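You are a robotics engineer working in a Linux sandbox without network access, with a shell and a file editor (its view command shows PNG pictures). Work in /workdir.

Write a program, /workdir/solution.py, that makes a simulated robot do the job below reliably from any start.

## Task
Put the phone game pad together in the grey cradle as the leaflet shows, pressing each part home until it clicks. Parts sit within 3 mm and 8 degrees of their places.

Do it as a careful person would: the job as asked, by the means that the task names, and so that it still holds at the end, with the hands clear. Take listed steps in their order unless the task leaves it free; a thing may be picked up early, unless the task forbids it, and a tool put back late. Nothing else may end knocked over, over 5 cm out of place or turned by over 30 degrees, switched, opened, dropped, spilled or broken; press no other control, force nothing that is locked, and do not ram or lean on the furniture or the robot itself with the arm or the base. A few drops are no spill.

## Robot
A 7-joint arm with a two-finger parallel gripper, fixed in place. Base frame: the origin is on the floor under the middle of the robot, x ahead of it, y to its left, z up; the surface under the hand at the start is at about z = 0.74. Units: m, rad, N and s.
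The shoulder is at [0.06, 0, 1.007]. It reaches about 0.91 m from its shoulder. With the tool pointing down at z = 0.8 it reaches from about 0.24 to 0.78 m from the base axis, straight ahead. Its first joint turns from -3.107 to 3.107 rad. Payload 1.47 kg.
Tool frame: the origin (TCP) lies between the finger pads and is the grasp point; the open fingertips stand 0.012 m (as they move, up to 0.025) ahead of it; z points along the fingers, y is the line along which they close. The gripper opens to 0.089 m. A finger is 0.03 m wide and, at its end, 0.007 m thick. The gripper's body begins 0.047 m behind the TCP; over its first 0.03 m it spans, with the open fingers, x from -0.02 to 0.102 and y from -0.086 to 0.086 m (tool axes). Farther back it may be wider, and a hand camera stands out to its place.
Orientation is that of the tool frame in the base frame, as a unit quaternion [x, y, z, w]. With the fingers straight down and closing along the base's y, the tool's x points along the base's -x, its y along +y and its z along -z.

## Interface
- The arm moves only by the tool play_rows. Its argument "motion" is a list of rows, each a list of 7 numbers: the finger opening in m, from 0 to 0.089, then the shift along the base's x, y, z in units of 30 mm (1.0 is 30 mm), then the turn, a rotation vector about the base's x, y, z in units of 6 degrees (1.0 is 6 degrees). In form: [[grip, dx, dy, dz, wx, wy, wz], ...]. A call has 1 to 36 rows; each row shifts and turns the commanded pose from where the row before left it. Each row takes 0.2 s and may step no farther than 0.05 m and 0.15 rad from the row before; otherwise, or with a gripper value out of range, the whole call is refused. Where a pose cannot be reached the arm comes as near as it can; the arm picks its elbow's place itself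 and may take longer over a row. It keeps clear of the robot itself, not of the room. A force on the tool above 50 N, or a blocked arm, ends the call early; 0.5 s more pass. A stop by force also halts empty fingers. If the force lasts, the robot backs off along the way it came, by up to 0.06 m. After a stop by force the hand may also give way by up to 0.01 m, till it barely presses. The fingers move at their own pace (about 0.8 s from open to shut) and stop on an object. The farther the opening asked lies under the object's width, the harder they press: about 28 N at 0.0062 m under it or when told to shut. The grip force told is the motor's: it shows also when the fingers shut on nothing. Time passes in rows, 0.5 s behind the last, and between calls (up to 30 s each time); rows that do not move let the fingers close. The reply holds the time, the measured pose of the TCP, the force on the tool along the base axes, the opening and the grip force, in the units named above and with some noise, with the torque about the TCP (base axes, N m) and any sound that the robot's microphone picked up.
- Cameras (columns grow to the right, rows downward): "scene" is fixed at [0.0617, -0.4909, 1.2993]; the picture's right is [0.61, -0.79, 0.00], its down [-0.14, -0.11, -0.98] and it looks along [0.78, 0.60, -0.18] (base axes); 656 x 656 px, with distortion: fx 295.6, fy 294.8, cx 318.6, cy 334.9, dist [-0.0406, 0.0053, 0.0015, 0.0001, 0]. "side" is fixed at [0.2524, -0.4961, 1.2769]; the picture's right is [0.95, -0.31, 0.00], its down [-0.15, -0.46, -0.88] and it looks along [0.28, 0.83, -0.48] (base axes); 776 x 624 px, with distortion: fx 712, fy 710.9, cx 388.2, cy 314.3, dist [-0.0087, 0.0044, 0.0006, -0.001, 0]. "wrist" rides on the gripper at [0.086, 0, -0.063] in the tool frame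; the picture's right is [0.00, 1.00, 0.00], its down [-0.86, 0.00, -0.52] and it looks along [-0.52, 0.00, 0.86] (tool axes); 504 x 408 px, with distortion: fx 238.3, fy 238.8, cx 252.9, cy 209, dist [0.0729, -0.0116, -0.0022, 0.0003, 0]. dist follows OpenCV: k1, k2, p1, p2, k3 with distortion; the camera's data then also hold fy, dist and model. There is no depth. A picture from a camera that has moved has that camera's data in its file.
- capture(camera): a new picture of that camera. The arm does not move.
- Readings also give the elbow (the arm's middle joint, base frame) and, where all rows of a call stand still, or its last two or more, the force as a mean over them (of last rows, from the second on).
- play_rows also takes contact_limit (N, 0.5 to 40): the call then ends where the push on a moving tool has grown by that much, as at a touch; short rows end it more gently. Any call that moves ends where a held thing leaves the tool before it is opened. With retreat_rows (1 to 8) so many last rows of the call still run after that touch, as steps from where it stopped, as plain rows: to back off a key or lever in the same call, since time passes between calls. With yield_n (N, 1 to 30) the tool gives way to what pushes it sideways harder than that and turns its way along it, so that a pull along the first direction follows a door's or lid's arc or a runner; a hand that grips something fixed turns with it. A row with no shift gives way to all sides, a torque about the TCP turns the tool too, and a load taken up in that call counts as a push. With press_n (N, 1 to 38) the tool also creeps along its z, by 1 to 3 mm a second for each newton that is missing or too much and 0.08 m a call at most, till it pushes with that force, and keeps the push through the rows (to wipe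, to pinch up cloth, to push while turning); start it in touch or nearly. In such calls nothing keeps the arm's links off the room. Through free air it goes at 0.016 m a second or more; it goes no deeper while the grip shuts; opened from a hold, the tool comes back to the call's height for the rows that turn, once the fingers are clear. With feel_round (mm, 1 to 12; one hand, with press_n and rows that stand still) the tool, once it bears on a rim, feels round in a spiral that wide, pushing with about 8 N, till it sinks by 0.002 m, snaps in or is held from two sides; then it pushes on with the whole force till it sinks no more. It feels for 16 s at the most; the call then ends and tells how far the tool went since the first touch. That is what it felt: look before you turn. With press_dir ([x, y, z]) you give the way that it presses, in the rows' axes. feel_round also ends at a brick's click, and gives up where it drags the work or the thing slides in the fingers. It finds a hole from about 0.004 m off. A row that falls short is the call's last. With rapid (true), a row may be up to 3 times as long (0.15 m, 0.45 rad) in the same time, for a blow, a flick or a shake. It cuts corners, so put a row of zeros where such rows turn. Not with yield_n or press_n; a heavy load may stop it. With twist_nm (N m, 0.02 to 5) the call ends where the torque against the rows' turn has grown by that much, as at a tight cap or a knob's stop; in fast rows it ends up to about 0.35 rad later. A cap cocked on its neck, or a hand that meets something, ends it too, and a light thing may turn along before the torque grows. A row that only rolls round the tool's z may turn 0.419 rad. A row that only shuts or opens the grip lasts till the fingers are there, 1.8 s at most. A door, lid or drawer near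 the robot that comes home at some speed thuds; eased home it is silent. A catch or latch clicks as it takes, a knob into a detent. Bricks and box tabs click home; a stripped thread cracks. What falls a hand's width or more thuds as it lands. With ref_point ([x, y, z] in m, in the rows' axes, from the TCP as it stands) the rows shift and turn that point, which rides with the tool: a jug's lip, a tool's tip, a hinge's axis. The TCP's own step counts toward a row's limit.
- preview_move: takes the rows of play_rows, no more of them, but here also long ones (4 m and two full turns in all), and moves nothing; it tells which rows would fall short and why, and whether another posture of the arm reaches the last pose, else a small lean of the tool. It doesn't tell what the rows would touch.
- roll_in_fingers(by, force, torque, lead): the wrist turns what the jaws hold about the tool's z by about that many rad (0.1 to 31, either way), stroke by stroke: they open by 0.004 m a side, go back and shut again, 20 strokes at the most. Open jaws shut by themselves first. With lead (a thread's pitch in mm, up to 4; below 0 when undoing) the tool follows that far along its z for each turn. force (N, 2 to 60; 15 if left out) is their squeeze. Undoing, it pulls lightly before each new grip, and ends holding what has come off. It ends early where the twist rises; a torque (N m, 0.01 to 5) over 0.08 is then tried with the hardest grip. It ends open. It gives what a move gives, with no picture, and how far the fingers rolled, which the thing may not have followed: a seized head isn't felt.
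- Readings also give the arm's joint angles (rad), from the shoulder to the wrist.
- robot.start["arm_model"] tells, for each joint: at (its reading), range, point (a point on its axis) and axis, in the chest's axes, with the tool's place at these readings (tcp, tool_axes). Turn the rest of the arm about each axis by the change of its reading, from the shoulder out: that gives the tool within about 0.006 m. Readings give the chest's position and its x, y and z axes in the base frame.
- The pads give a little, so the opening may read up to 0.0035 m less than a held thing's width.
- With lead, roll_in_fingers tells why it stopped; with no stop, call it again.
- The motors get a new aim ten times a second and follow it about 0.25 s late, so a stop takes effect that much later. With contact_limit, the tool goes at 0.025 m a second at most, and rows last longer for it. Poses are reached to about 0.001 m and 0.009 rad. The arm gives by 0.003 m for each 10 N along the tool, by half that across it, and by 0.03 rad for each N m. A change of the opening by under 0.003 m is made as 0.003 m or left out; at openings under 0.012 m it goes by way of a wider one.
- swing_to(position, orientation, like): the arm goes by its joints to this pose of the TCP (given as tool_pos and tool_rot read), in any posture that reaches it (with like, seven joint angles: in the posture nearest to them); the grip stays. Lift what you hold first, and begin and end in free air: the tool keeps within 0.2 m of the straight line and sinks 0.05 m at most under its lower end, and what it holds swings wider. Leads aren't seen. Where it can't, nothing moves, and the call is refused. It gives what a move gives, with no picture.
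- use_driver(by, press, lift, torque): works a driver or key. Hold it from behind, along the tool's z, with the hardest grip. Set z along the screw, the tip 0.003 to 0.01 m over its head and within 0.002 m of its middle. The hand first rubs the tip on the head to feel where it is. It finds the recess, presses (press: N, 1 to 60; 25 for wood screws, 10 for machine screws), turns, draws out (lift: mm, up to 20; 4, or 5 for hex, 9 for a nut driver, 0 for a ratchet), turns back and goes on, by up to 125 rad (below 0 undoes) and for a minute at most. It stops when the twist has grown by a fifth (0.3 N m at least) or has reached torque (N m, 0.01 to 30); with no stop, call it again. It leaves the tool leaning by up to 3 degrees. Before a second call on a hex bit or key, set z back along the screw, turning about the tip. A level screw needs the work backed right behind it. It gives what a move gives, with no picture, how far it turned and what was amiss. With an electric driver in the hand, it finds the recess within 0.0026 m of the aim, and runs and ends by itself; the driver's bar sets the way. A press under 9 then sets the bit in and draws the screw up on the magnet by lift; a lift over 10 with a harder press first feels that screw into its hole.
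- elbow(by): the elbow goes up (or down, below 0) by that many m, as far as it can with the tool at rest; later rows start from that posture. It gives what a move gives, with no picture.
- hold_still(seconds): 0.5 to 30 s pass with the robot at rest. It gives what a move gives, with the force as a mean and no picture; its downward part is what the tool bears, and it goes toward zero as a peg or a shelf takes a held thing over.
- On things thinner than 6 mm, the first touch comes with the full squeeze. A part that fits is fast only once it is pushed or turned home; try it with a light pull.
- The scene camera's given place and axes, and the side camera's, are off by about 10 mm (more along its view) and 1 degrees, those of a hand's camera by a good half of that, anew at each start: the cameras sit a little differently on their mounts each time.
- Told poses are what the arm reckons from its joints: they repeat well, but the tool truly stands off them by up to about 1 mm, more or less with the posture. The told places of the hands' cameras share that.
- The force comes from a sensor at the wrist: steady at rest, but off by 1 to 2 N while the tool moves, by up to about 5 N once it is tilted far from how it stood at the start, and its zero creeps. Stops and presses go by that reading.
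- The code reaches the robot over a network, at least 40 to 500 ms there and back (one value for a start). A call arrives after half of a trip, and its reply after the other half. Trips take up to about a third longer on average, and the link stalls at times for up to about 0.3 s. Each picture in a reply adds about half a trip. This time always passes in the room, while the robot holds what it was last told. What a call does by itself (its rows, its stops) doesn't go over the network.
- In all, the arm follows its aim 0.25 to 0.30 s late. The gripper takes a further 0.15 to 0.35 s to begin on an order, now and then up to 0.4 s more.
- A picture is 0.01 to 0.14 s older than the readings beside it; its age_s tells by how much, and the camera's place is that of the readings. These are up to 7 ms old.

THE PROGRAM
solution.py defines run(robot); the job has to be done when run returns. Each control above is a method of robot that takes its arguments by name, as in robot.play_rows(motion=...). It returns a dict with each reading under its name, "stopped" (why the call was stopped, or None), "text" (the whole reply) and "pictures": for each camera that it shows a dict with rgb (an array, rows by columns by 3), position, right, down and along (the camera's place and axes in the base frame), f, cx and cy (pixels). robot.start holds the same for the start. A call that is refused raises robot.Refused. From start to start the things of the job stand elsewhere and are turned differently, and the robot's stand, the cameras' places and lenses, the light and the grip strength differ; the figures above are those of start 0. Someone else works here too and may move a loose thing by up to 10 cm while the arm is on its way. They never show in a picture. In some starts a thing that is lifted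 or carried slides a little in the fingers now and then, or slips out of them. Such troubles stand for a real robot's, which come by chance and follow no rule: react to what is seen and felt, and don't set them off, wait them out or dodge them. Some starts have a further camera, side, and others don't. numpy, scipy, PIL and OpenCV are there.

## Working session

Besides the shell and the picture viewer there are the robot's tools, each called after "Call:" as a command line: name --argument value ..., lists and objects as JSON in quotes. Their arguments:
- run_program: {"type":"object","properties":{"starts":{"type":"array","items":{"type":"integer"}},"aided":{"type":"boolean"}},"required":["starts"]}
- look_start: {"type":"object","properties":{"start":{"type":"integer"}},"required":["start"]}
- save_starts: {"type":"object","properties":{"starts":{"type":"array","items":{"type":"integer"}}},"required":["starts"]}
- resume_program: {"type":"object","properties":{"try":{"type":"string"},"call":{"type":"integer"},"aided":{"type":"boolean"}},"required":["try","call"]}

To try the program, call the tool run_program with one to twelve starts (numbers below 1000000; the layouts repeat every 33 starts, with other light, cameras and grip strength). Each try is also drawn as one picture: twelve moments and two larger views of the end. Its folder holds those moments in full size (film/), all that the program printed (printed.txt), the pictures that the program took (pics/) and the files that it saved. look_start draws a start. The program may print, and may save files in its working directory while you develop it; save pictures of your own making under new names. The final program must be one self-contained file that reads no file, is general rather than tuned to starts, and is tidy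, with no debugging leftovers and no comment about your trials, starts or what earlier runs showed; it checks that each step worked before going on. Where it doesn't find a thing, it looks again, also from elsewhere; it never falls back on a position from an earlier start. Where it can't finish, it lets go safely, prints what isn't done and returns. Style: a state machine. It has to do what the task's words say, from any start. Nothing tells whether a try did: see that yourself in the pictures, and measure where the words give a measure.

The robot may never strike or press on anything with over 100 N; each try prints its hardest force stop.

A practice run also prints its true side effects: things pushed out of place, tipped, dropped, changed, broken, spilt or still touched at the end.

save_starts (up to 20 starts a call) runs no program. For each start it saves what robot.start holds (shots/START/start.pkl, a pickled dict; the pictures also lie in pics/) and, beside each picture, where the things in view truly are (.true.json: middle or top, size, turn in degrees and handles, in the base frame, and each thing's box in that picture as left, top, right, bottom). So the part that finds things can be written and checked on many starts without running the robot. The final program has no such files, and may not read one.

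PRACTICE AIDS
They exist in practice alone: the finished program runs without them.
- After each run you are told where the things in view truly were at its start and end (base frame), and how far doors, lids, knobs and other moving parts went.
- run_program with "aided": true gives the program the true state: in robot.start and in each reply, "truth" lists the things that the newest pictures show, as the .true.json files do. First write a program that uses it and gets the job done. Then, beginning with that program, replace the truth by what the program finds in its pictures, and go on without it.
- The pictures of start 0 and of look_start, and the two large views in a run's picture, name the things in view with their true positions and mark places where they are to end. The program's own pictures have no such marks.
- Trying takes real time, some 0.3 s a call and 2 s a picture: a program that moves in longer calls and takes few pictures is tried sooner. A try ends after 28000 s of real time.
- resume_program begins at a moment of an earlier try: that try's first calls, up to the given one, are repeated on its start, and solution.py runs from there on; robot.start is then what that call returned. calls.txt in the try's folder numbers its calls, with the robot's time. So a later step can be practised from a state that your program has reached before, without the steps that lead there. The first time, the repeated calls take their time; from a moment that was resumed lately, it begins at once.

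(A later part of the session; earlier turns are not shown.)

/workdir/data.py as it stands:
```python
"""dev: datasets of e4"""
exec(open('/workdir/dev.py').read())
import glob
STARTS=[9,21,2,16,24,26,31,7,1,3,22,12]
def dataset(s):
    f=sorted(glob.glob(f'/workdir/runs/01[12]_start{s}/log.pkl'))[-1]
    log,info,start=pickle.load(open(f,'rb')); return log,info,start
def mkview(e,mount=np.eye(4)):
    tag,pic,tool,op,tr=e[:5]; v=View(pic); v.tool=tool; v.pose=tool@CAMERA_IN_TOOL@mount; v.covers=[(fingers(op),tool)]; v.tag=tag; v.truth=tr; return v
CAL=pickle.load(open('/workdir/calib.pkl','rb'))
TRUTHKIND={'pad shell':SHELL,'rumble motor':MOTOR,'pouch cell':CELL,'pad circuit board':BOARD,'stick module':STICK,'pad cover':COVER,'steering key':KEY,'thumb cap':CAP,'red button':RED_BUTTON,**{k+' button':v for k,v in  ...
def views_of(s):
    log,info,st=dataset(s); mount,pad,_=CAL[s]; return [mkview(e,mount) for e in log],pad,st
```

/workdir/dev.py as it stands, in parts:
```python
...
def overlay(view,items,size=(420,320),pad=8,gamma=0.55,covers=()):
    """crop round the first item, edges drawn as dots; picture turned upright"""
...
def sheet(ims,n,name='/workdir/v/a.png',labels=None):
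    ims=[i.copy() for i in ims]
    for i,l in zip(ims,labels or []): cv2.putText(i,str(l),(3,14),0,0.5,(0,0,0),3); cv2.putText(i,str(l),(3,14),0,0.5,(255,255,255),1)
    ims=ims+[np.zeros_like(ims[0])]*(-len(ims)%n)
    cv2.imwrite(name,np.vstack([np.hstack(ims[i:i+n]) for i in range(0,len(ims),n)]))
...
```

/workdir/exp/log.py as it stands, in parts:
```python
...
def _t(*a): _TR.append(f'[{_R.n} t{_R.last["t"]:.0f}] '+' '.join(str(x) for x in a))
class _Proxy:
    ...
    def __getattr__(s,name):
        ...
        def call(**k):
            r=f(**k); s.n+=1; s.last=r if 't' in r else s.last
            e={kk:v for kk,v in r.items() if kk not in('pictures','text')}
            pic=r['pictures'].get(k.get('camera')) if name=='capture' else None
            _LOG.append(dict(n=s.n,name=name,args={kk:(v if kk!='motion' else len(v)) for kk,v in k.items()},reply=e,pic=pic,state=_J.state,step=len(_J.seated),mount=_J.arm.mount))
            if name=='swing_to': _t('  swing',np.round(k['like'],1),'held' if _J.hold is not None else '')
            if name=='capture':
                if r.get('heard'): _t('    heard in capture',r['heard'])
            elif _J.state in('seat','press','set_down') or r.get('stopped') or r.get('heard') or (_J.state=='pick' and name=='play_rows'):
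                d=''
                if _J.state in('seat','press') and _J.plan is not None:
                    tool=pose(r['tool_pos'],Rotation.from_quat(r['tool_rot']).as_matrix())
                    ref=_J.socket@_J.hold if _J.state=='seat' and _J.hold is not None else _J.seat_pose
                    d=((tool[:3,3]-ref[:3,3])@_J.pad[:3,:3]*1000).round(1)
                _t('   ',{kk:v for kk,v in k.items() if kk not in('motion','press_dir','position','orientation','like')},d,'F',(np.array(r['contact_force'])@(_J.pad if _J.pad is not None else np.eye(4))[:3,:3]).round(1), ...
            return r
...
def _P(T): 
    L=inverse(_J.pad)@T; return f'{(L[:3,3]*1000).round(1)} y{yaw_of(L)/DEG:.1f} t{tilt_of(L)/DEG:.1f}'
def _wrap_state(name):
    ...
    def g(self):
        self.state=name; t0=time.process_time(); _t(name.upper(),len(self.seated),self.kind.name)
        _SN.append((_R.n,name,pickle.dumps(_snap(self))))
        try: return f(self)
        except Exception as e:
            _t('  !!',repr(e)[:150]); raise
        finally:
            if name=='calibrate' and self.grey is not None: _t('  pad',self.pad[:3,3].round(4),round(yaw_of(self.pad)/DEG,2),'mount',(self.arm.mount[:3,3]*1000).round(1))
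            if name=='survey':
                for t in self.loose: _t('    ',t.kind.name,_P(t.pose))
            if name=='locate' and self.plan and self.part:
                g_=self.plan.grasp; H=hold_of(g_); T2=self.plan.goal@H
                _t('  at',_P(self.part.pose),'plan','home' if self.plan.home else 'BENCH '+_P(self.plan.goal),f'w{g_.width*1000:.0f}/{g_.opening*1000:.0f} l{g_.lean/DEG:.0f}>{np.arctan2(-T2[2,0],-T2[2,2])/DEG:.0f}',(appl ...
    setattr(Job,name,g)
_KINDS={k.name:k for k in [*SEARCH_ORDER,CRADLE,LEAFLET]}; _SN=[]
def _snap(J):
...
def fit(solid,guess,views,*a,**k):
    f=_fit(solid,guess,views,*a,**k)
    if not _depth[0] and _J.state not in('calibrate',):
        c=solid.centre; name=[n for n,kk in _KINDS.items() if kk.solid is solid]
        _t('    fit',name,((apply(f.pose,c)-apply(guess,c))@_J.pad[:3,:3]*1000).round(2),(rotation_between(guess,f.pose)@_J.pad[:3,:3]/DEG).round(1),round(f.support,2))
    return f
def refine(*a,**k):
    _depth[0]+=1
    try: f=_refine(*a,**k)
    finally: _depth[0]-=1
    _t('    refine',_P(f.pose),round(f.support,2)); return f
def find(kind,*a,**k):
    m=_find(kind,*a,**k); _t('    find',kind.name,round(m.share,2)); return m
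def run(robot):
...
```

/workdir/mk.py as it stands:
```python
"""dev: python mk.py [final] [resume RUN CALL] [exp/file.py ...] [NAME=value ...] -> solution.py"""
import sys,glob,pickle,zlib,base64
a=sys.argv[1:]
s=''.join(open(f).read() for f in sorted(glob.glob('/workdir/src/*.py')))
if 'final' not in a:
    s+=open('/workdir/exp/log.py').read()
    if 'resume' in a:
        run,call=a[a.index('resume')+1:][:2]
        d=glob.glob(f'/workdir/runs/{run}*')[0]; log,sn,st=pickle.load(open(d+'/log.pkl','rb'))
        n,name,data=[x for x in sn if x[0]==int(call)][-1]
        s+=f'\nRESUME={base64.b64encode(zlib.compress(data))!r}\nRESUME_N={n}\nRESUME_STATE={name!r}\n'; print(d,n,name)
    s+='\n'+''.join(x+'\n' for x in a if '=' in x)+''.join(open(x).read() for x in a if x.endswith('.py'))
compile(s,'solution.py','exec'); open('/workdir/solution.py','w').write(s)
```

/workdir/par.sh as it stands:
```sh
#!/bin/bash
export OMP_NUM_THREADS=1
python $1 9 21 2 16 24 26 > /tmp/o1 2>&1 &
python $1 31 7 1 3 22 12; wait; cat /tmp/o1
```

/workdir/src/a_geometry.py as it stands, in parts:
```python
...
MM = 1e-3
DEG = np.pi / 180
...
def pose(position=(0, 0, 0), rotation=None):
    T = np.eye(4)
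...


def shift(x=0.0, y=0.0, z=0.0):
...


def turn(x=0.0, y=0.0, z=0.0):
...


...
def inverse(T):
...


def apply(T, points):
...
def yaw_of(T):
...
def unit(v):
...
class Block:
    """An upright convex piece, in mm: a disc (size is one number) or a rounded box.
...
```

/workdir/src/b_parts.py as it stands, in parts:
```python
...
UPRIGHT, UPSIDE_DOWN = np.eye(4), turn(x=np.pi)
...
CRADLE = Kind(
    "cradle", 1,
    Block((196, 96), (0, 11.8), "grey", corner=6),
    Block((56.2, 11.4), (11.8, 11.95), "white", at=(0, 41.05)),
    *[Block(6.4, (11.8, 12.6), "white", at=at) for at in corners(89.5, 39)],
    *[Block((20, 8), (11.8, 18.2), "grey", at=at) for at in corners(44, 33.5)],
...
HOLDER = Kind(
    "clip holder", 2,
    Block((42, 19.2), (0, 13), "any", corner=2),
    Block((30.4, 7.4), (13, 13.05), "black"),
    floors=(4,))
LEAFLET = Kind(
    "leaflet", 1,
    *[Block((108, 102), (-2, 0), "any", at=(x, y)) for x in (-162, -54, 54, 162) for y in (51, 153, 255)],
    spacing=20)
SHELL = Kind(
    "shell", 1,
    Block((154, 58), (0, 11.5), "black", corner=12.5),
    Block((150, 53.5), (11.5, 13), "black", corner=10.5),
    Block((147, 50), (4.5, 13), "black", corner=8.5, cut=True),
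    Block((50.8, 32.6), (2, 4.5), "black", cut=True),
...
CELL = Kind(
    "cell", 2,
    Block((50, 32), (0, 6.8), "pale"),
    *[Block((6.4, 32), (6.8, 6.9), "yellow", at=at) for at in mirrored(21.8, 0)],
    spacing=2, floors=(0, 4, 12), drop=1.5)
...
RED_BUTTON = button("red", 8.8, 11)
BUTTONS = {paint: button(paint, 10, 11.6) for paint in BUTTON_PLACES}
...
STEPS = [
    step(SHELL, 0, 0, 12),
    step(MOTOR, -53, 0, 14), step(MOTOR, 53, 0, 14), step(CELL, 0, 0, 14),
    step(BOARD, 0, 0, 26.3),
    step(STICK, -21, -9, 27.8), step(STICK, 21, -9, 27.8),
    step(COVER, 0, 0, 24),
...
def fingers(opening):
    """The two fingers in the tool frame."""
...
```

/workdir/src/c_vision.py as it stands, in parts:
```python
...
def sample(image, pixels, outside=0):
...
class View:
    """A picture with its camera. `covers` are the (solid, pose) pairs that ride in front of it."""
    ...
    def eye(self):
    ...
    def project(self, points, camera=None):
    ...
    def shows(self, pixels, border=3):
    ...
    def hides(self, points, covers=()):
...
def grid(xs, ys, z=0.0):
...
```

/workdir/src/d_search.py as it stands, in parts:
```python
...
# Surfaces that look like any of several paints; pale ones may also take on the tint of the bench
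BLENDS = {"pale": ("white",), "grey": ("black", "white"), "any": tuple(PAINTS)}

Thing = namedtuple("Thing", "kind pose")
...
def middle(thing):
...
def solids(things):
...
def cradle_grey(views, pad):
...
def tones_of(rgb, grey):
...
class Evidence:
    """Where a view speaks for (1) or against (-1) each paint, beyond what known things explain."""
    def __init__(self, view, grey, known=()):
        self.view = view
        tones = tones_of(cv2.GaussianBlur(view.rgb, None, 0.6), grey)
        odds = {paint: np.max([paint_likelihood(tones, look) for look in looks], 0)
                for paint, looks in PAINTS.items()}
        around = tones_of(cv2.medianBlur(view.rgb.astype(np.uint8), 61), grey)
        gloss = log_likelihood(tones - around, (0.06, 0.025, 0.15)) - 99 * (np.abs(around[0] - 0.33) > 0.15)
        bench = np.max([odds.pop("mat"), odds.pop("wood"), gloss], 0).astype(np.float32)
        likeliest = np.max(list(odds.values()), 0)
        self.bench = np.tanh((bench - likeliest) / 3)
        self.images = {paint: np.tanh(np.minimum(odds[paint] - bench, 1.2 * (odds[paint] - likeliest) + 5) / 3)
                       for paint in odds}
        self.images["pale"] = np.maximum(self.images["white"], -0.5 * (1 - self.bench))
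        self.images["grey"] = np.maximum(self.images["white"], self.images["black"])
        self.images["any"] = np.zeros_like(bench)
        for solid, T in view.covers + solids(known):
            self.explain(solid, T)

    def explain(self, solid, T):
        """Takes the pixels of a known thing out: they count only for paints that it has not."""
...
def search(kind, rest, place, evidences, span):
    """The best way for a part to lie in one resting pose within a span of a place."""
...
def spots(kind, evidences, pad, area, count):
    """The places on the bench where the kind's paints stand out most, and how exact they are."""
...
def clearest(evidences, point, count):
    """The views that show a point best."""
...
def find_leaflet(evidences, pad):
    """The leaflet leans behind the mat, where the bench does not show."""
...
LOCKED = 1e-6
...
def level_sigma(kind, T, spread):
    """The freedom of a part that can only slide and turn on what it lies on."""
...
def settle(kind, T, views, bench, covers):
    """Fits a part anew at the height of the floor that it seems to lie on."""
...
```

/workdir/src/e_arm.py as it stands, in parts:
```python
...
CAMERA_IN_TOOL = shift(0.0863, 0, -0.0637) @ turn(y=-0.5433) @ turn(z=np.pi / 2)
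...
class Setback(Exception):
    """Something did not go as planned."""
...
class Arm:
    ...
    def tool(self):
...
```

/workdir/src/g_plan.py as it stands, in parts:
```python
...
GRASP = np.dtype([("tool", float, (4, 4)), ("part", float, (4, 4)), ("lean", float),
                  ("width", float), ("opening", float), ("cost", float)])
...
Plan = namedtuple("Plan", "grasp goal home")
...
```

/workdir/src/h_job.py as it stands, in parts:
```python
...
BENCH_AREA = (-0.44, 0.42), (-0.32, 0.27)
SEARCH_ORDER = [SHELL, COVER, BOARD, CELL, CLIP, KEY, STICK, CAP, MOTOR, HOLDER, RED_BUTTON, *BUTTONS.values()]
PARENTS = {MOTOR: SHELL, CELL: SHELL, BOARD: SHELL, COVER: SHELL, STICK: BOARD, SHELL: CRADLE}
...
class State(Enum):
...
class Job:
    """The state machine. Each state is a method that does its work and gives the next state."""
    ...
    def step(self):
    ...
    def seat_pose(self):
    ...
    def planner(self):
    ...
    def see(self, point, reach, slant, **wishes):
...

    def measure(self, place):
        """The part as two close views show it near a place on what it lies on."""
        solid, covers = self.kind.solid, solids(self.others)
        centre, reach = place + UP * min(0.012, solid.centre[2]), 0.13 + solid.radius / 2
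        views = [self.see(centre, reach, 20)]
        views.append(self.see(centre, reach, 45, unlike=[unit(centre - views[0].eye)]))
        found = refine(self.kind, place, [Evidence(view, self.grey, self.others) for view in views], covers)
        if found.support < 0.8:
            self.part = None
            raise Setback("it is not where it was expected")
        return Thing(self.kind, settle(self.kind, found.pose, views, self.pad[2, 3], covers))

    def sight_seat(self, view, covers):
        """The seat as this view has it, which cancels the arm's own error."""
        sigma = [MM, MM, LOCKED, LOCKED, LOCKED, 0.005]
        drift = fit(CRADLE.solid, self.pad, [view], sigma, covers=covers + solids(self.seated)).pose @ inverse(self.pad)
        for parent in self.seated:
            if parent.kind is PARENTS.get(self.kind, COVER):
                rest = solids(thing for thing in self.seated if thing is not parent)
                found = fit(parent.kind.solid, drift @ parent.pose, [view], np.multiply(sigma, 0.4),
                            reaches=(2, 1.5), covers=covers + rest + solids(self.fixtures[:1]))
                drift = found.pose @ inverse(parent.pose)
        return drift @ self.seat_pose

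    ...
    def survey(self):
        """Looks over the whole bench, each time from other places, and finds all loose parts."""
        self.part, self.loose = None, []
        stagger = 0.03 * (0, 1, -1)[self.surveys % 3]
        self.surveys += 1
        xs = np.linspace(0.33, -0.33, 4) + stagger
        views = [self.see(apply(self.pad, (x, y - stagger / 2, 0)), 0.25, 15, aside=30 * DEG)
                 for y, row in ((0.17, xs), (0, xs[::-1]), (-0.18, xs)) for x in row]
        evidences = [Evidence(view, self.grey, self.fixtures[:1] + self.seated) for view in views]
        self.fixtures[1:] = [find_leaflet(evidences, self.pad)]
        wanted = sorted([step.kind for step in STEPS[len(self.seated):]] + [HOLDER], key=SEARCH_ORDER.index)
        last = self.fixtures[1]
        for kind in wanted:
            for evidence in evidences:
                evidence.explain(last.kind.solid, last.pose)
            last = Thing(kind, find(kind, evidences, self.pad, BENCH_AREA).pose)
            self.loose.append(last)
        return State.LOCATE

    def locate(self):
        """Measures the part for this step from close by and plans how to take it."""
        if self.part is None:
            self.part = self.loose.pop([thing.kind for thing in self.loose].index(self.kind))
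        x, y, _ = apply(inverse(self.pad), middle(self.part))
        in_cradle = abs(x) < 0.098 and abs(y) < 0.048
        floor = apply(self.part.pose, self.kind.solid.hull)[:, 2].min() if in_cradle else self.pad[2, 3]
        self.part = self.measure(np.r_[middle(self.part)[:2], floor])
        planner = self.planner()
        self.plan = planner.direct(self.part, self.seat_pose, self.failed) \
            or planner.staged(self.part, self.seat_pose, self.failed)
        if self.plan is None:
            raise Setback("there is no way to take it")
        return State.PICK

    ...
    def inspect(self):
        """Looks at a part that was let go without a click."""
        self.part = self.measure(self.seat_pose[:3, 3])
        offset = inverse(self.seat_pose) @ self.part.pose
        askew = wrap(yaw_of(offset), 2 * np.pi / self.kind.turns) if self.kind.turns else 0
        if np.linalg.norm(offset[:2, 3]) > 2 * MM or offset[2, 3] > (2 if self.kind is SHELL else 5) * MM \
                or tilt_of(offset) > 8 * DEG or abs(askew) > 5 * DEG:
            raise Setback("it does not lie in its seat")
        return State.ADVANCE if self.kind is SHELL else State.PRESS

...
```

Call:
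run_program --starts '[3]' --aided true

```text
start 3: the program ran to its end; ended at 981 s after 384 calls; force stops 0; side effects: none; picture: runs/014_start3/film.png
truly, at the start (base frame, m): pad shell middle [0.671, 0.005, 0.754], turned -102.0 degrees; pouch cell middle [0.59, -0.248, 0.756], turned -86.0 degrees; rumble motor middle [0.46, -0.074, 0.745], turned 79.0 degrees; rumble motor middle [0.439, 0.014, 0.745], turned -33.0 degrees; pad circuit board middle [0.693, 0.207, 0.754], turned -86.0 degrees; stick module middle [0.542, -0.188, 0.752], turned -106.0 degrees; stick module middle [0.385, -0.179, 0.748], turned 109.0 degrees; pad cover middle [0.686, -0.216, 0.753], turned -81.0 degrees; steering key middle [0.416, 0.114, 0.746], turned -124.0 degrees; red button middle [0.633, -0.343, 0.745], turned -173.0 degrees; orange button middle [0.376, 0.215, 0.746], turned -180.0 degrees; teal button middle [0.396, 0.279, 0.746], turned -59.0 degrees; purple button middle [0.609, 0.237, 0.75], turned 177.0 degrees; white button middle [0.49, -0.012, 0.746], turned 48.0 degrees; thumb cap middle [0.483, 0.32, 0.752], turned -177.0 degrees; thumb cap middle [0.587, 0.129, 0.749], turned -179.0 degrees
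truly, at the end (base frame, m): pad shell middle [0.55, 0.021, 0.762], turned -90.0 degrees; pouch cell middle [0.59, -0.248, 0.756], turned -86.0 degrees; rumble motor middle [0.46, -0.074, 0.745], turned 79.0 degrees; rumble motor middle [0.439, 0.014, 0.745], turned -33.0 degrees; pad circuit board middle [0.693, 0.207, 0.754], turned -86.0 degrees; stick module middle [0.542, -0.188, 0.752], turned -106.0 degrees; stick module middle [0.385, -0.179, 0.748], turned 109.0 degrees; pad cover middle [0.686, -0.216, 0.753], turned -81.0 degrees; steering key middle [0.416, 0.114, 0.746], turned -124.0 degrees; red button middle [0.633, -0.343, 0.745], turned -173.0 degrees; orange button middle [0.376, 0.215, 0.746], turned -180.0 degrees; teal button middle [0.396, 0.279, 0.746], turned -59.0 degrees; purple button middle [0.609, 0.237, 0.75], turned 177.0 degrees; white button middle [0.49, -0.012, 0.746], turned 48.0 degrees; thumb cap middle [0.483, 0.32, 0.752], turned -177.0 degrees; thumb cap middle [0.587, 0.129, 0.749], turned -179.0 degrees
inspect (shell): it is not where it was expected
locate (shell): it is not where it was expected
locate (shell): it is not where it was expected
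locate (shell): it is not where it was expected
locate (shell): it is not where it was expected
locate (shell): it is not where it was expected
locate (shell): it is not where it was expected
locate (shell): it is not where it was expected
locate (shell): it is not where it was expected
locate (shell): it is not where it was expected
locate (shell): it is not where it was expected
Not done: shell, motor, motor, cell, board, stick module, stick module, cover, red button, steering key, orange button, teal button, white button, purple button, thumb cap, thumb cap, phone clip
calls 384 t 981 cpu 648
```

```bash
cd /workdir && head -90 runs/014_start3/trace.txt | cut -c1-170
```

```text
[0 t0] CALIBRATE 0 shell
[3 t8]   swing [ 0.1  0.1 -0.   2.  -0.   1.1  1.6] 
[13 t25]   swing [0.  0.  0.  2.6 1.1 0.3 1.6] 
[17 t30]   swing [ 0.   0.   0.1  2.5  0.1  0.3 -0. ] 
[18 t33]   swing [ 0.1  0.   0.   2.5 -1.1  0.3 -1.5] 
[26 t47]   pad [0.5507 0.0209 0.7385] -89.74 mount [-6.4  2.1 -1.2]
[26 t47] SURVEY 0 shell
[50 t86]     find shell 0.76
[50 t86]     find cover 0.67
[50 t86]     find board 0.31
[50 t86]     find cell 0.44
[50 t86]     find phone clip 0.73
[50 t86]     find steering key 0.71
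[50 t86]     find stick module 0.5
[50 t86]     find stick module 0.47
[50 t86]     find thumb cap 0.65
[50 t86]     find thumb cap 0.64
[50 t86]     find motor 0.3
[50 t86]     find motor 0.2
[50 t86]     find clip holder 0.02
[50 t86]     find red button 0.75
[50 t86]     find orange button 0.53
[50 t86]     find teal button 0.36
[50 t86]     find white button 0.63
[50 t86]     find purple button 0.73
[50 t86]      shell [ 16.1 122.    4. ] y166.4 t0.0
[50 t86]      cover [237.7 136.    4.1] y9.7 t0.0
[50 t86]      board [-186.5  143.9   11.9] y3.1 t0.0
[50 t86]      cell [272.1  38.7  12.1] y-176.9 t0.0
[50 t86]      phone clip [317.6 -82.4  14.5] y163.1 t90.0
[50 t86]      steering key [ -94.  -133.3   -0. ] y149.7 t0.0
[50 t86]      stick module [ 1.998e+02 -1.652e+02  1.000e-01] y109.7 t0.0
[50 t86]      stick module [209.3  -8.    4.1] y169.7 t0.0
[50 t86]      thumb cap [-3.007e+02 -6.510e+01 -1.000e-01] y96.4 t0.0
[50 t86]      thumb cap [-108.4   38.    -0. ] y83.1 t0.0
[50 t86]      motor [   6.  -110.6    0. ] y-116.9 t0.0
[50 t86]      motor [ 94.6 -89.3   0.1] y169.7 t0.0
[50 t86]      clip holder [270.7 216.8   4.1] y179.7 t0.0
[50 t86]      red button [3.651e+02 8.150e+01 1.000e-01] y96.4 t0.0
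[50 t86]      orange button [-1.96e+02 -1.74e+02 -1.00e-01] y89.7 t0.0
[50 t86]      teal button [-2.600e+02 -1.532e+02 -1.000e-01] y89.7 t0.0
[50 t86]      white button [ 32.8 -60.    4. ] y96.4 t0.0
[50 t86]      purple button [-216.8   60.     3.9] y76.4 t0.0
[50 t86] LOCATE 0 shell
[52 t118]   swing [-0.   0.5 -0.   1.7 -0.   1.  -0.6] 
[56 t123]     refine [ 15.6 121.1   4.1] y-12.3 t0.0 1.38
[56 t123]     fit ['shell'] [-0.07  0.01 -0.  ] [-0.   0.   0.1] 0.51
[56 t123]   at [ 15.5 121.1   4. ] y-12.3 t0.0 plan home w58/66 l0>-0 [-0.5 -0.   2.4] cpu7
[56 t123] PICK 0 shell
[57 t136]     {}  F [ 0.1  0.2 -0.1] w 0.0888  
[58 t136]     fit ['shell'] [0.43 0.29 0.  ] [ 0.  -0.  -0.1] 0.48
[59 t137]     {}  F [-0.1  0.2 -0.1] w 0.0659  
[60 t139]     {'contact_limit': 8}  F [ 0.1 -0.   0.1] w 0.0659  
[61 t140]     {'contact_limit': 4}  F [-0.1  0.1 -0.1] w 0.0659  
[62 t142]     {}  F [-0.2  0.  -0.1] w 0.058  
[63 t142] CARRY 0 shell
[65 t145]     fit ['shell'] [-0.15  0.08  0.  ] [-0.   0.   0.1] 0.44
[65 t145]     fit ['cradle'] [0.12 0.3  0.  ] [ 0.  -0.  -0.1] 0.84
[65 t145] SEAT 0 shell
[66 t146]     {} [-0.1  0.5 19.8] F [-0.1 -0.1 -0.6] w 0.058  
[67 t148]     {'contact_limit': 2} [-0.5  0.1  5.5] F [ 0.1 -0.7 -0.5] w 0.058 stopped in row 9: the force on the tool changed by as much a 
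[68 t150]     {'press_n': 4, 'yield_n': 1.5} [-0.1  0.2  0.2] F [-0.  -1.8  3.8] w 0.058  
[69 t152]     {} [-0.5  0.4 23. ] F [ 0.  -0.  -0.2] w 0.0612  
[70 t153]     {} [-1.2  0.1 55.5] F [ 0.1 -0.   0. ] w 0.0612  
[70 t153] INSPECT 0 shell
[74 t160]     refine [-10.3 -12.   15.5] y179.9 t0.0 0.21
[74 t160]   !! Setback('it is not where it was expected')
[74 t160] RECOVER 0 shell
[74 t160] SURVEY 0 shell
[98 t200]     find shell -0.04
[98 t200]     find cover 0.77
[98 t200]     find board 0.4
[98 t200]     find cell 0.56
[98 t200]     find phone clip 0.04
[98 t200]     find steering key 0.71
[98 t200]     find stick module 0.53
[98 t200]     find stick module 0.48
[98 t200]     find thumb cap 0.62
[98 t200]     find thumb cap -0.0
[98 t200]     find motor 0.23
[98 t200]     find motor 0.23
[98 t200]     find clip holder 0.04
[98 t200]     find red button 0.69
[98 t200]     find orange button 0.72
[98 t200]     find teal button 0.39
[98 t200]     find white button 0.62
[98 t200]     find purple button 0.69
[98 t200]      shell [305.1 -68.9   4.1] y-113.6 t0.0
[98 t200]      cover [237.3 135.9   4.1] y9.7 t0.0
[98 t200]      board [-186.4  144.4   11.9] y3.1 t0.0
```

```bash
cd /workdir && cat >> dev.py <<'E'
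def runviews(run):
    """(log, snaps, start); log entries of captures get .view"""
    import glob; d=sorted(glob.glob(f'/workdir/runs/{run}*'))[0]
    log,sn,st=pickle.load(open(d+'/log.pkl','rb')); last=st
    for e in log:
        if 'tool_pos' in e['reply']: last=e['reply']
        if e['pic'] is not None and e['args']['camera']=='wrist':
            v=View(e['pic']); v.tool=pose(last['tool_pos'],v.pose[:3,:3]@CAMERA_IN_TOOL[:3,:3].T); v.pose=v.tool@CAMERA_IN_TOOL@e['mount']; v.covers=[(fingers(last['opening']),v.tool)]
            v.truth=e['reply'].get('truth'); v.n=e['n']; v.state=e['state']; v.step=e['step']; e['view']=v
    return log,sn,st
KINDS={k.name:k for k in [*SEARCH_ORDER,CRADLE,LEAFLET,HOLDER]}
def snapat(sn,n):
    import types
    def dec(v):
        if isinstance(v,tuple) and v and isinstance(v[0],str) and v[0]=='T': return Thing(KINDS[v[1]],v[2])
        if isinstance(v,tuple) and v and isinstance(v[0],str) and v[0]=='P':
            g=np.zeros(1,GRASP)
            for k in v[1]: g[k]=v[1][k]
            return Plan(g.view(np.recarray)[0],*v[2:])
        if isinstance(v,list): return [dec(x) for x in v]
        return v
    a,b=pickle.loads([x for x in sn if x[0]<=n][-1][2]); J=Job.__new__(Job); J.__dict__.update({k:dec(v) for k,v in a.items()}); J.arm=types.SimpleNamespace(**b); return J
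def full(v,gamma=0.6,s=1): return cv2.resize((255*(v.rgb[::-1,::-1,::-1]/255.)**gamma).astype(np.uint8),None,fx=s,fy=s,interpolation=cv2.INTER_CUBIC)
E
cat > /tmp/a.py <<'E'
exec(open('/workdir/dev.py').read())
log,sn,st=runviews('014_start3'); V=[e['view'] for e in log if 'view' in e and e['state']=='survey'][:12]
sheet([full(v) for v in V],4)
E
python /tmp/a.py
```

```text
(no output)
```

View /workdir/v/a.png

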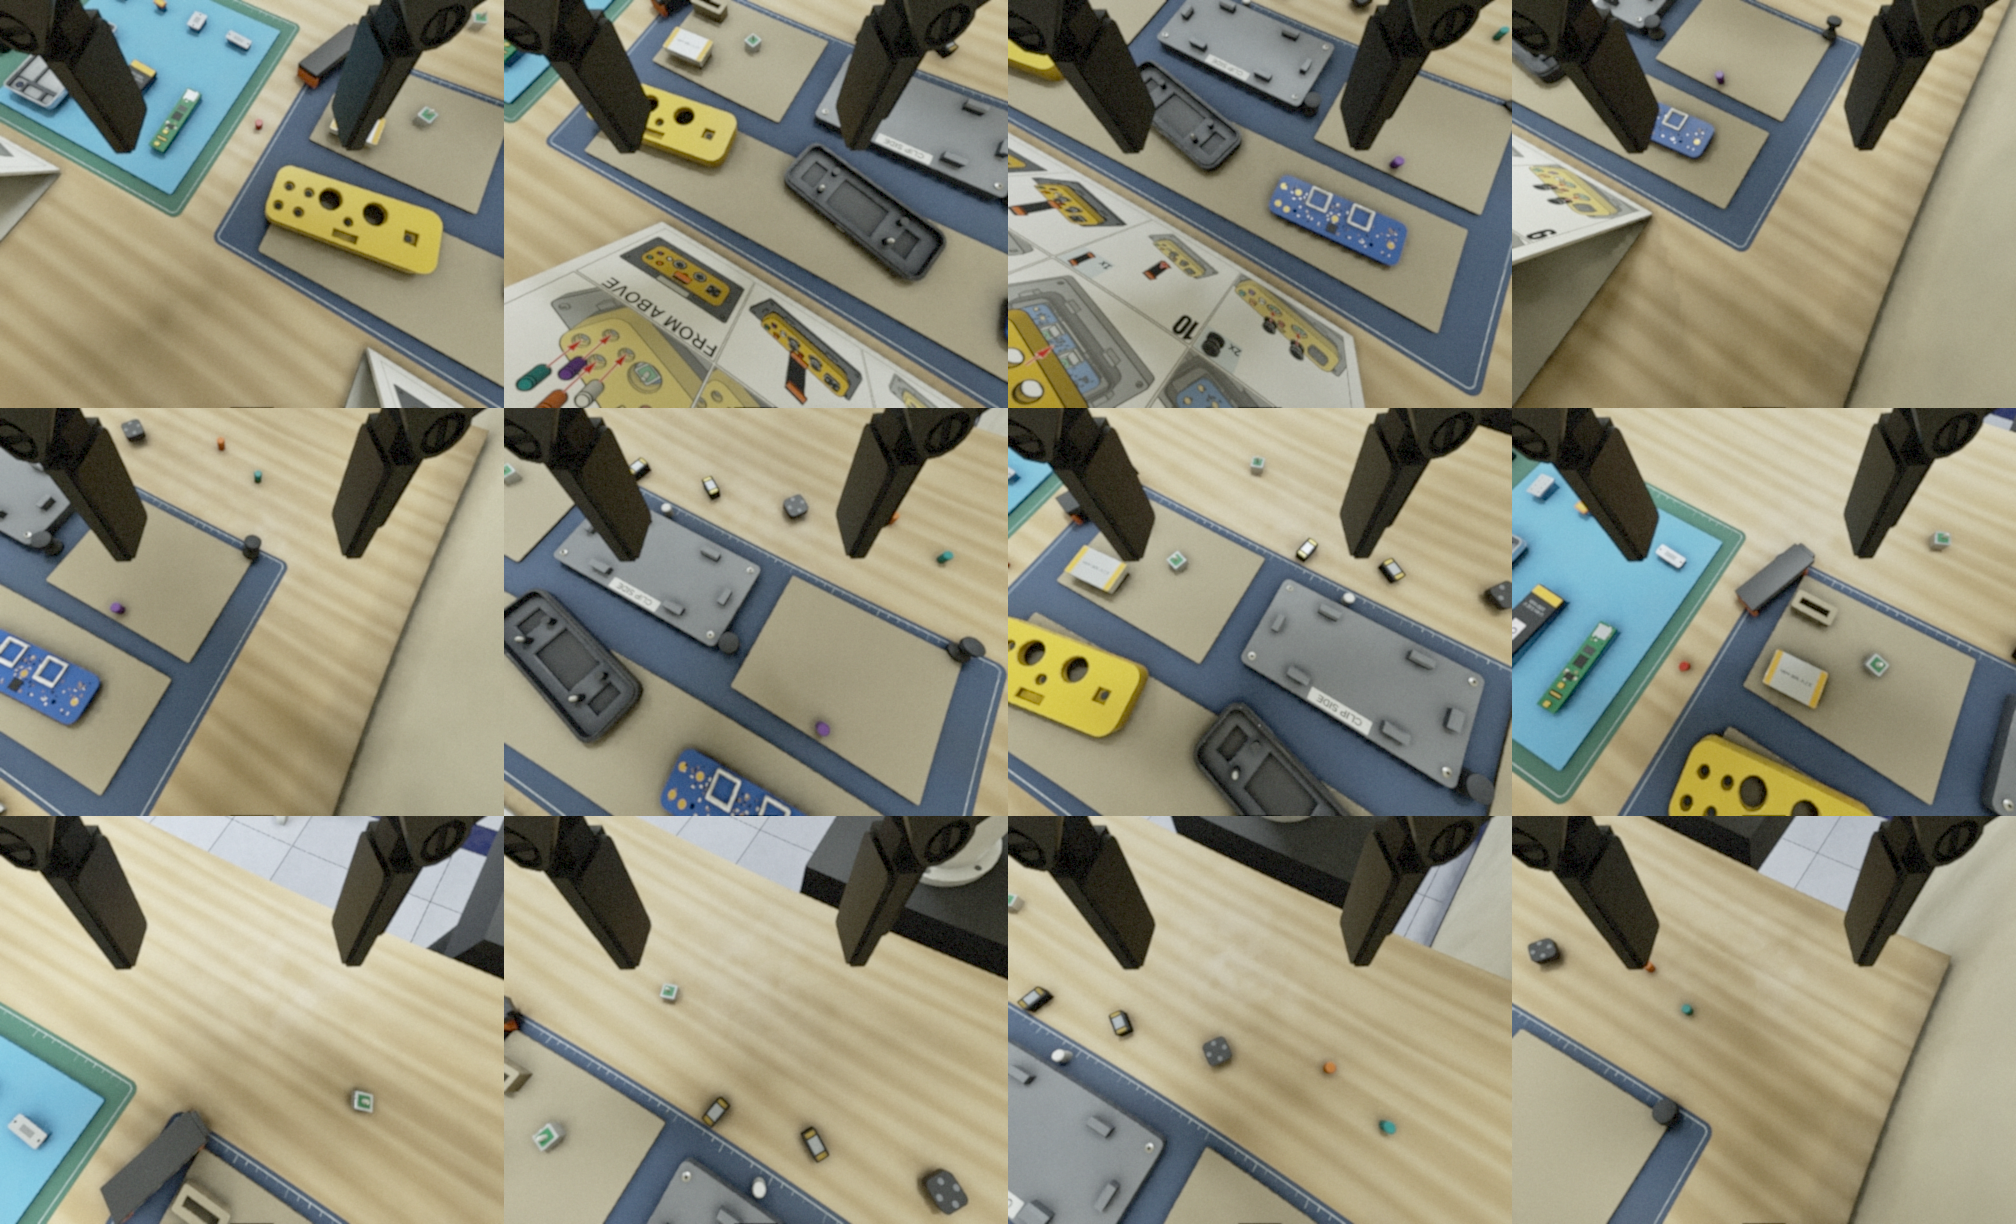

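```bash
cd /workdir && cat > /tmp/a.py <<'E'
exec(open('/workdir/data.py').read())
ims=[]
for s in STARTS:
    V,pad,st=views_of(s); grey=cradle_grey(V[:9],pad); S=[v for v in V if v.tag=='survey']
    cell=[t for v in S for t in v.truth if t['name']=='pouch cell']
    if not cell: continue
    cell=cell[0]; C=shift(*cell['centre'][:2],pad[2,3]+0.004)@turn(z=cell['yaw']*DEG); G=C@shift(0,-0.068)
    vs=sorted([v for v in S if v.shows(v.project(G[:3,3]),25) and not v.hides(G[None,:3,3])[0]],key=lambda v:np.linalg.norm(v.eye-G[:3,3]))[:2]
    if not vs: continue
    f=max([fit(HOLDER.solid,G@shift(x*MM,y*MM),vs,[3*MM,3*MM,LOCKED,LOCKED,LOCKED,0.1]) for x in(-4,0,4) for y in(-4,0,4)],key=lambda f:f.support)
    P=apply(f.pose,grid(np.linspace(-.012,.012,9),[-.0015,0,.0015],0.013))
    t=np.array([np.median(sample(tones_of(v.rgb,grey).transpose(1,2,0).copy(),v.project(P)),(0,1)) for v in vs])
    L=inverse(C)@f.pose
    print(s,(L[:2,3]*1000).round(1),round(yaw_of(L)/DEG),round(f.support,2),t.round(2).tolist()); ims.append(overlay(vs[0],[(HOLDER.solid,f.pose)],(240,180),12))
sheet(ims,6)
E
OMP_NUM_THREADS=1 python /tmp/a.py | sed 's/[0-9]\{7,\}//g'
```

```text
9 [  3. -68.] -4 0.74 [[0., 0., -1.], [0., 0., -1.]]
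21 [  3.1 -69.1] -4 0.76 [[0., 0., -1.], [0., 0., -1.]]
2 [  3.3 -68.8] -4 0.75 [[0., 0., -1.], [0., 0., -1.]]
16 [  4.4 -69.3] -4 0.68 [[0., 0., -1.], [0., 0., -1.]]
24 [  3.4 -67.7] -4 0.75 [[0., 0., -1.], [0., 0., -1.]]
26 [  5.2 -68.6] -4 0.72 [[0., 0., -1.], [0., 0., -1.]]
31 [  3.1 -68.6] -4 0.74 [[0., 0., -1.], [0., 0., -1.]]
7 [  3.1 -68.3] -3 0.67 [[0., 0., -1.], [0., 0., -0.]]
1 [  3.  -68.2] -4 0.74 [[0., 0., -1.], [0., 0., -1.]]
3 [  3.3 -67.4] -4 0.57 [[0., 0., -1.], [0., 0., -1.]]
22 [  3.7 -68.7] -4 0.67 [[0., 0.0, -1.], [0., 0., -1.]]
12 [  2.5 -68.2] -4 0.76 [[0., 0., -1.], [0., 0., -1.]]
```

View /workdir/v/a.png

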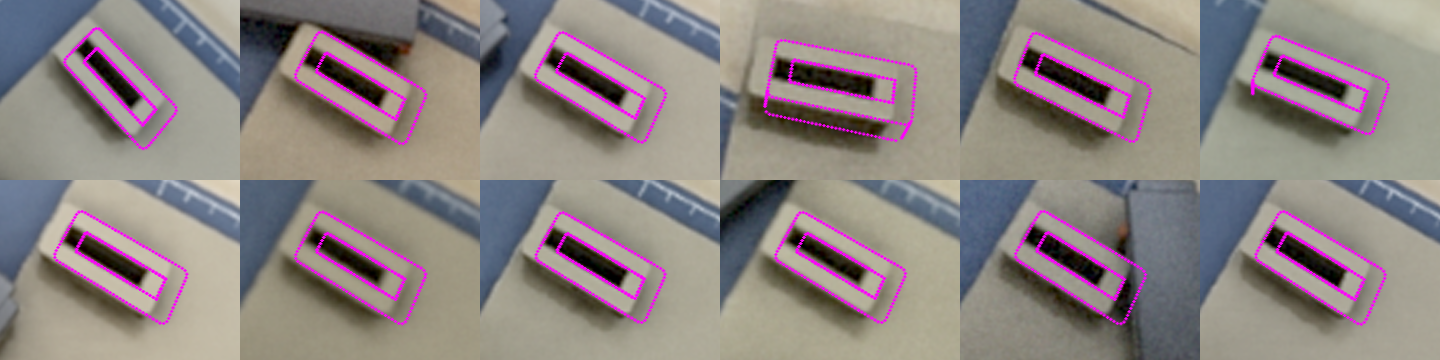

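```bash
cd /workdir && sed -i 's/G=C@shift(0,-0.068)/G=C@shift(0.009,-0.0685)@turn(z=-4*DEG)/; s/t.round(2).tolist()/t.round(2).ravel()/' /tmp/a.py && OMP_NUM_THREADS=1 python /tmp/a.py
```

```text
9 [  8.7 -68.4] -4 0.97 [ 0.16  0.01 -1.99  0.31  0.09 -1.36]
21 [  8.8 -69.3] -4 0.95 [ 0.25  0.02 -1.98  0.55  0.05 -1.65]
2 [  9.3 -69.2] -4 0.97 [ 0.26  0.02 -1.89  0.45  0.06 -1.46]
16 [ 10.1 -69.7] -4 0.89 [ 0.36  0.02 -1.77  0.3   0.04 -1.92]
24 [  9.2 -68.1] -4 0.99 [ 0.17  0.01 -1.93  0.38  0.08 -1.8 ]
26 [ 11.1 -69. ] -4 0.97 [ 0.21  0.07 -1.88  0.31  0.13 -1.78]
31 [  9. -69.] -4 0.95 [ 0.28  0.04 -1.89  0.48  0.08 -1.45]
7 [  9.1 -68.7] -4 0.9 [ 0.39  0.06 -1.82  0.55  0.14 -0.9 ]
1 [  8.6 -68.3] -4 0.98 [ 0.16  0.03 -1.97  0.27  0.05 -1.94]
3 [  9.2 -67.8] -4 0.76 [ 0.31  0.04 -1.83  0.53  0.13 -1.17]
22 [  9.6 -69.1] -4 0.87 [ 0.08 -0.   -2.    0.23  0.03 -1.72]
12 [  8.2 -68.6] -4 0.96 [ 0.11  0.03 -2.01  0.32 -0.   -1.7 ]
```

```bash
cd /workdir && cat > /tmp/a.py <<'E'
exec(open('/workdir/dev.py').read())
log,sn,st=runviews('014_start3'); V=[e['view'] for e in log if 'view' in e and e['state']=='survey'][:12]
J=snapat(sn,50); known=[t for t in J.others if t.kind is not HOLDER]
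E=[Evidence(v,J.grey,known) for v in V]
places,span=spots(HOLDER,E,J.pad,BENCH_AREA,7); print(span)
for p in places+[apply(J.pad,(0.283,-0.029,0))]:
    m=search(HOLDER,UPRIGHT,p,clearest(E,p,3),span); print((apply(inverse(J.pad),p)*1000).round(),m.share)
sheet([cv2.cvtColor((127+127*e.images['black'][::-1,::-1]).astype(np.uint8),cv2.COLOR_GRAY2BGR) for e in (E[1],E[7],E[8])],3)
E
OMP_NUM_THREADS=1 python /tmp/a.py
```

```text
0.01268
[-230.  -58.   -0.] -0.02028007878270098
[-260.  -58.   -0.] -0.02973160927084093
[270. 214.   0.] 0.02322190723647636
[-284.  218.   -0.] 0.010114474083782899
[-202.  -62.   -0.] -0.046297974788140094
[210. 212.   0.] -0.0003742113275782755
[-314.  218.   -0.] 0.00662089117541549
[283. -29.   0.] 0.05237651242848109
```

View /workdir/v/a.png

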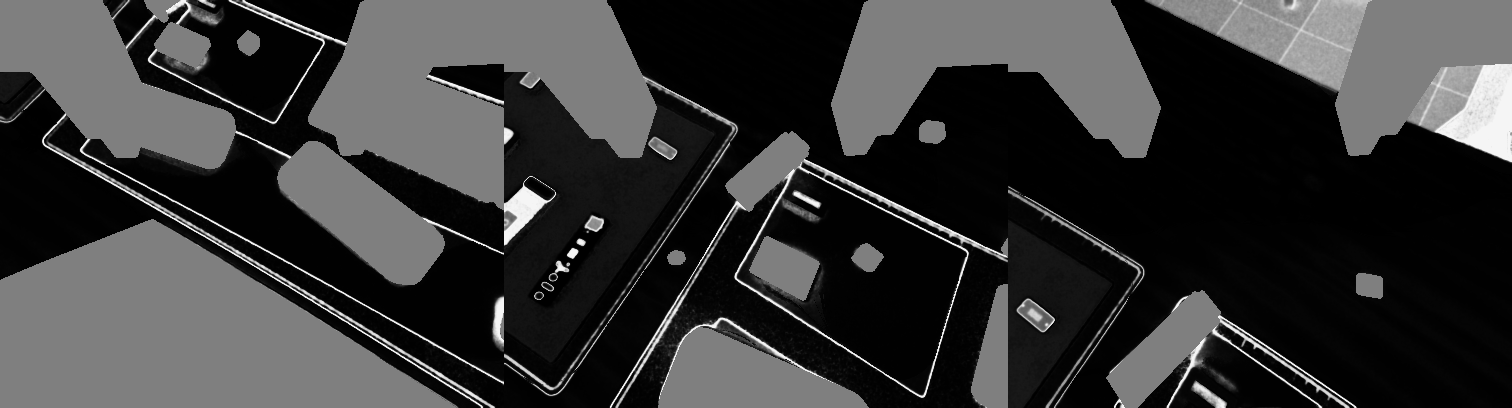

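```bash
cd /workdir && python - <<'E'
s=open('/workdir/src/d_search.py').read()
s=s.replace('''BLENDS = {"pale": ("white",), "grey"''','''BLENDS = {"pale": ("white",), "shade": ("black",), "grey"''')
s=s.replace('''        self.images["any"] =''','''        self.images["shade"] = np.tanh(-3 * (tones[2] + 1.2))
        self.images["any"] =''')
s+='''

def examine(kind, guess, views, covers):
    """The pose of a part that lies on the assembly near a guess, by its edges alone."""
    sigma = [2 * MM] * 3 + [0.05, 0.05, 0.05 if kind.turns else LOCKED]
    offsets = np.vstack([np.zeros(3), np.eye(3), -np.eye(3)]) * 2 * MM
    return max((fit(kind.solid, shift(*offset) @ guess, views, sigma, covers=covers) for offset in offsets),
               key=lambda found: found.support)
'''
open('/workdir/src/d_search.py','w').write(s)
s=open('/workdir/src/b_parts.py').read()
s=s.replace('Block((30.4, 7.4), (13, 13.05), "black")','Block((30.4, 7.4), (13, 13.05), "shade")')
open('/workdir/src/b_parts.py','w').write(s)
s=open('/workdir/src/h_job.py').read()
s=s.replace("MOTOR, HOLDER, RED_BUTTON, *BUTTONS.values()]","MOTOR, RED_BUTTON, *BUTTONS.values(), HOLDER]")
a=s.index("    def measure(self, place):"); b=s.index("    def sight_seat(")
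s=s[:a]+'''    def measure(self):
        """Takes two close views of where the part is expected and updates its pose."""
        kind, centre, covers = self.kind, middle(self.part), solids(self.others)
        reach = 0.13 + kind.solid.radius / 2
        views = [self.see(centre, reach, 20)]
        views.append(self.see(centre, reach, 45, unlike=[unit(centre - views[0].eye)]))
        if np.all(np.abs(apply(inverse(self.pad), centre)[:2]) < CRADLE.solid.high[:2]):
            T, support = examine(kind, self.part.pose, views, covers)
            found = support > 0.25
        else:
            evidences = [Evidence(view, self.grey, self.others) for view in views]
            T, support = refine(kind, np.r_[centre[:2], self.pad[2, 3]], evidences, covers)
            T, found = settle(kind, T, views, self.pad[2, 3], covers), support > 0.8
        self.part = Thing(kind, T) if found else None
        if not found:
            raise Setback("it is not where it was expected")

'''+s[b:]
a=s.index("        x, y, _ = apply(inverse(self.pad), middle(self.part))"); b=s.index("        planner = self.planner()\n        self.plan")
s=s[:a]+"        self.measure()\n"+s[b:]
s=s.replace("        self.part = self.measure(self.seat_pose[:3, 3])\n","        self.measure()\n")
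open('/workdir/src/h_job.py','w').write(s)
s=open('/workdir/exp/log.py').read()
s=s.replace("def find(kind,*a,**k):\n    m=_find(kind,*a,**k); _t('    find',kind.name,round(m.share,2)); return m","""_examine=examine
def examine(*a,**k):
    _depth[0]+=1
    try: f=_examine(*a,**k)
    finally: _depth[0]-=1
    _t('    examine',_P(f.pose),round(f.support,2)); return f
def find(kind,*a,**k):
    m=_find(kind,*a,**k); _t('    find',kind.name,round(m.share,2),_P(m.pose)); return m
np.set_printoptions(suppress=True,linewidth=200)""").replace("""            if name=='survey':
                for t in self.loose: _t('    ',t.kind.name,_P(t.pose))
""","").replace("if name=='capture':\n","if name=='capture' or not(r['stopped'] or r.get('heard') or set(k)-{'motion'} or len(k['motion'])==1):\n").replace("(r['stopped'] or '')[:60].replace('the force on the tool changed by as much as','lim')","(r['stopped'] or '').replace('the force on the tool changed by as much as','lim')[:70]")
open('/workdir/exp/log.py','w').write(s)
E
OMP_NUM_THREADS=1 python /tmp/a.py; cat > /tmp/b.py <<'E'
exec(open('/workdir/dev.py').read())
log,sn,st=runviews('014_start3'); V=[e['view'] for e in log if 'view' in e and e['state']=='inspect']
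J=snapat(sn,70); import time; t=time.time(); f=examine(SHELL,J.part.pose,V,solids(J.others)); print(time.time()-t,inverse(J.pad)@f.pose,f.support)
E
OMP_NUM_THREADS=1 python /tmp/b.py; python mk.py MOST_SETBACKS=2
```

```text
0.01268
[316. -12.   0.] 0.005358027077327676
[308. -46.   0.] 0.046617032847203144
[-64.  54.  -0.] 0.03326011613415009
[16. 54. -0.] 0.027393525521321585
[-120.  148.   -0.] 0.0
[-12.  56.  -0.] 0.026820690076910104
[-314.  -60.   -0.] -0.012458877961962971
[283. -29.   0.] -0.06303339953157866
2.817824602127075 [[ 1.     -0.0016  0.0028 -0.0005]
 [ 0.0016  1.      0.008   0.0004]
 [-0.0028 -0.008   1.      0.0126]
 [ 0.      0.      0.      1.    ]] 0.5488327145576477
```

```bash
cd /workdir && sed -i 's/np.tanh(-3 \* (tones\[2\] + 1.2))/np.tanh(np.minimum(-3 * (tones[2] + 0.6), 12 * tones[0]))/' src/d_search.py && OMP_NUM_THREADS=1 python /tmp/a.py && cat > t13.py <<'E'
exec(open('/workdir/data.py').read())
import sys
for s in [int(a) for a in sys.argv[1:]]:
    V,pad,st=views_of(s); grey=cradle_grey(V[:9],pad); S=[v for v in V if v.tag=='survey']
    things=[Thing(KINDS[n],T) for n,T in pickle.load(open(f'/tmp/things{s}.pkl','rb')) if n!='clip holder']+[Thing(CRADLE,pad)]
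    E=[Evidence(v,grey,things) for v in S]; m=find(HOLDER,E,pad,BENCH_AREA); c=[t for t in things if t.kind is CELL][0]
    print(s,round(m.share,2),(apply(inverse(c.pose),m.pose[:3,3])*1000).round())
E
./par.sh t13.py
```

```text
0.01268
[280. -20.   0.] 0.04745151135198914
[-236.  270.   -0.] 0.048517754132946574
[264.  60.   0.] 0.01449650113711495
[-254.  144.   -0.] 0.0
[188. 164.   0.] 0.0015649393925003024
[-162.  172.   -0.] 0.09060434346359213
[-214.  168.   -0.] -0.00018553116515806977
[283. -29.   0.] 0.09062742551434312
31 0.1 [  84. -139.   -8.]
7 0.12 [  88. -152.   -8.]
1 0.11 [-10.  68.  -8.]
3 0.06 [  82. -129.   -8.]
22 0.09 [ 5. 54. -8.]
12 0.11 [-9. 69. -8.]
9 0.1 [ 325. -161.   -8.]
21 0.09 [-8. 68. -8.]
2 0.09 [-10.  68.  -8.]
16 0.16 [-6. 52. -8.]
24 0.13 [ -32. -165.   -8.]
26 0.11 [-7. 53. -8.]
```

```bash
cd /workdir && python - <<'E'
s=open('/workdir/src/d_search.py').read()
s=s.replace(''' "shade": ("black",),''','')
s=s.replace('''        self.images["shade"] = np.tanh(np.minimum(-3 * (tones[2] + 0.6), 12 * tones[0]))
''','')
s+='''

def find_holder(cell, evidences):
    """The clip holder, if it shows on either side of the cell, whose card it shares."""
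    guesses = [cell.pose @ turn(z=way) @ shift(x * MM, -0.0685, -0.008) for way in (0, np.pi) for x in (5, 9, 13)]
    found = max((fit(HOLDER.solid, T, [evidence.view for evidence in clearest(evidences, T[:3, 3], 2)],
                     level_sigma(HOLDER, T, 3 * MM), reaches=(4, 3, 2)) for T in guesses),
                key=lambda found: found.support)
    return [Thing(HOLDER, found.pose)] if found.support > 0.6 else []
'''
open('/workdir/src/d_search.py','w').write(s)
s=open('/workdir/src/b_parts.py').read()
s=s.replace('Block((30.4, 7.4), (13, 13.05), "shade"),\n    floors=(4,))','Block((30.4, 7.4), (13, 13.05), "black"))')
open('/workdir/src/b_parts.py','w').write(s)
s=open('/workdir/src/h_job.py').read()
s=s.replace(", HOLDER]\nPARENTS","]\nPARENTS")
a=s.index("        self.fixtures[1:] = [find_leaflet"); b=s.index("        return State.LOCATE\n\n    def locate")
s=s[:a]+'''        last = find_leaflet(evidences, self.pad)
        self.fixtures = [thing for thing in self.fixtures if thing.kind is not LEAFLET] + [last]
        for kind in sorted([step.kind for step in STEPS[len(self.seated):]], key=SEARCH_ORDER.index):
            for evidence in evidences:
                evidence.explain(last.kind.solid, last.pose)
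            last = Thing(kind, find(kind, evidences, self.pad, BENCH_AREA).pose)
            self.loose.append(last)
            if kind is CELL:
                self.fixtures[1:-1] = find_holder(last, evidences)
'''+s[b:]
open('/workdir/src/h_job.py','w').write(s)
s=open('/workdir/exp/log.py').read()
s=s.replace("[*SEARCH_ORDER,CRADLE,LEAFLET]","[*SEARCH_ORDER,CRADLE,LEAFLET,HOLDER]")
open('/workdir/exp/log.py','w').write(s)
s=open('/workdir/t13.py').read()
s=s[:s.index("    E=[Ev")]+'''    E=[Evidence(v,grey,[]) for v in S]; c=[t for t in things if t.kind is CELL][0]
    print(s,[(apply(inverse(c.pose),h.pose[:3,3])*1000).round() for h in find_holder(c,E)])
'''
open('/workdir/t13.py','w').write(s)
E
./par.sh t13.py; python mk.py MOST_SETBACKS=2
```

```text
31 [array([-10.,  68.,  -8.])]
7 [array([-10.,  68.,  -8.])]
1 [array([-9., 68., -8.])]
3 [array([-10.,  68.,  -8.])]
22 [array([-8., 69., -8.])]
12 [array([-9., 68., -8.])]
9 [array([-9., 68., -8.])]
21 [array([-8., 68., -8.])]
2 [array([-10.,  68.,  -8.])]
16 [array([-7., 67., -8.])]
24 [array([-8., 68., -8.])]
26 [array([-10.,  68.,  -8.])]
```

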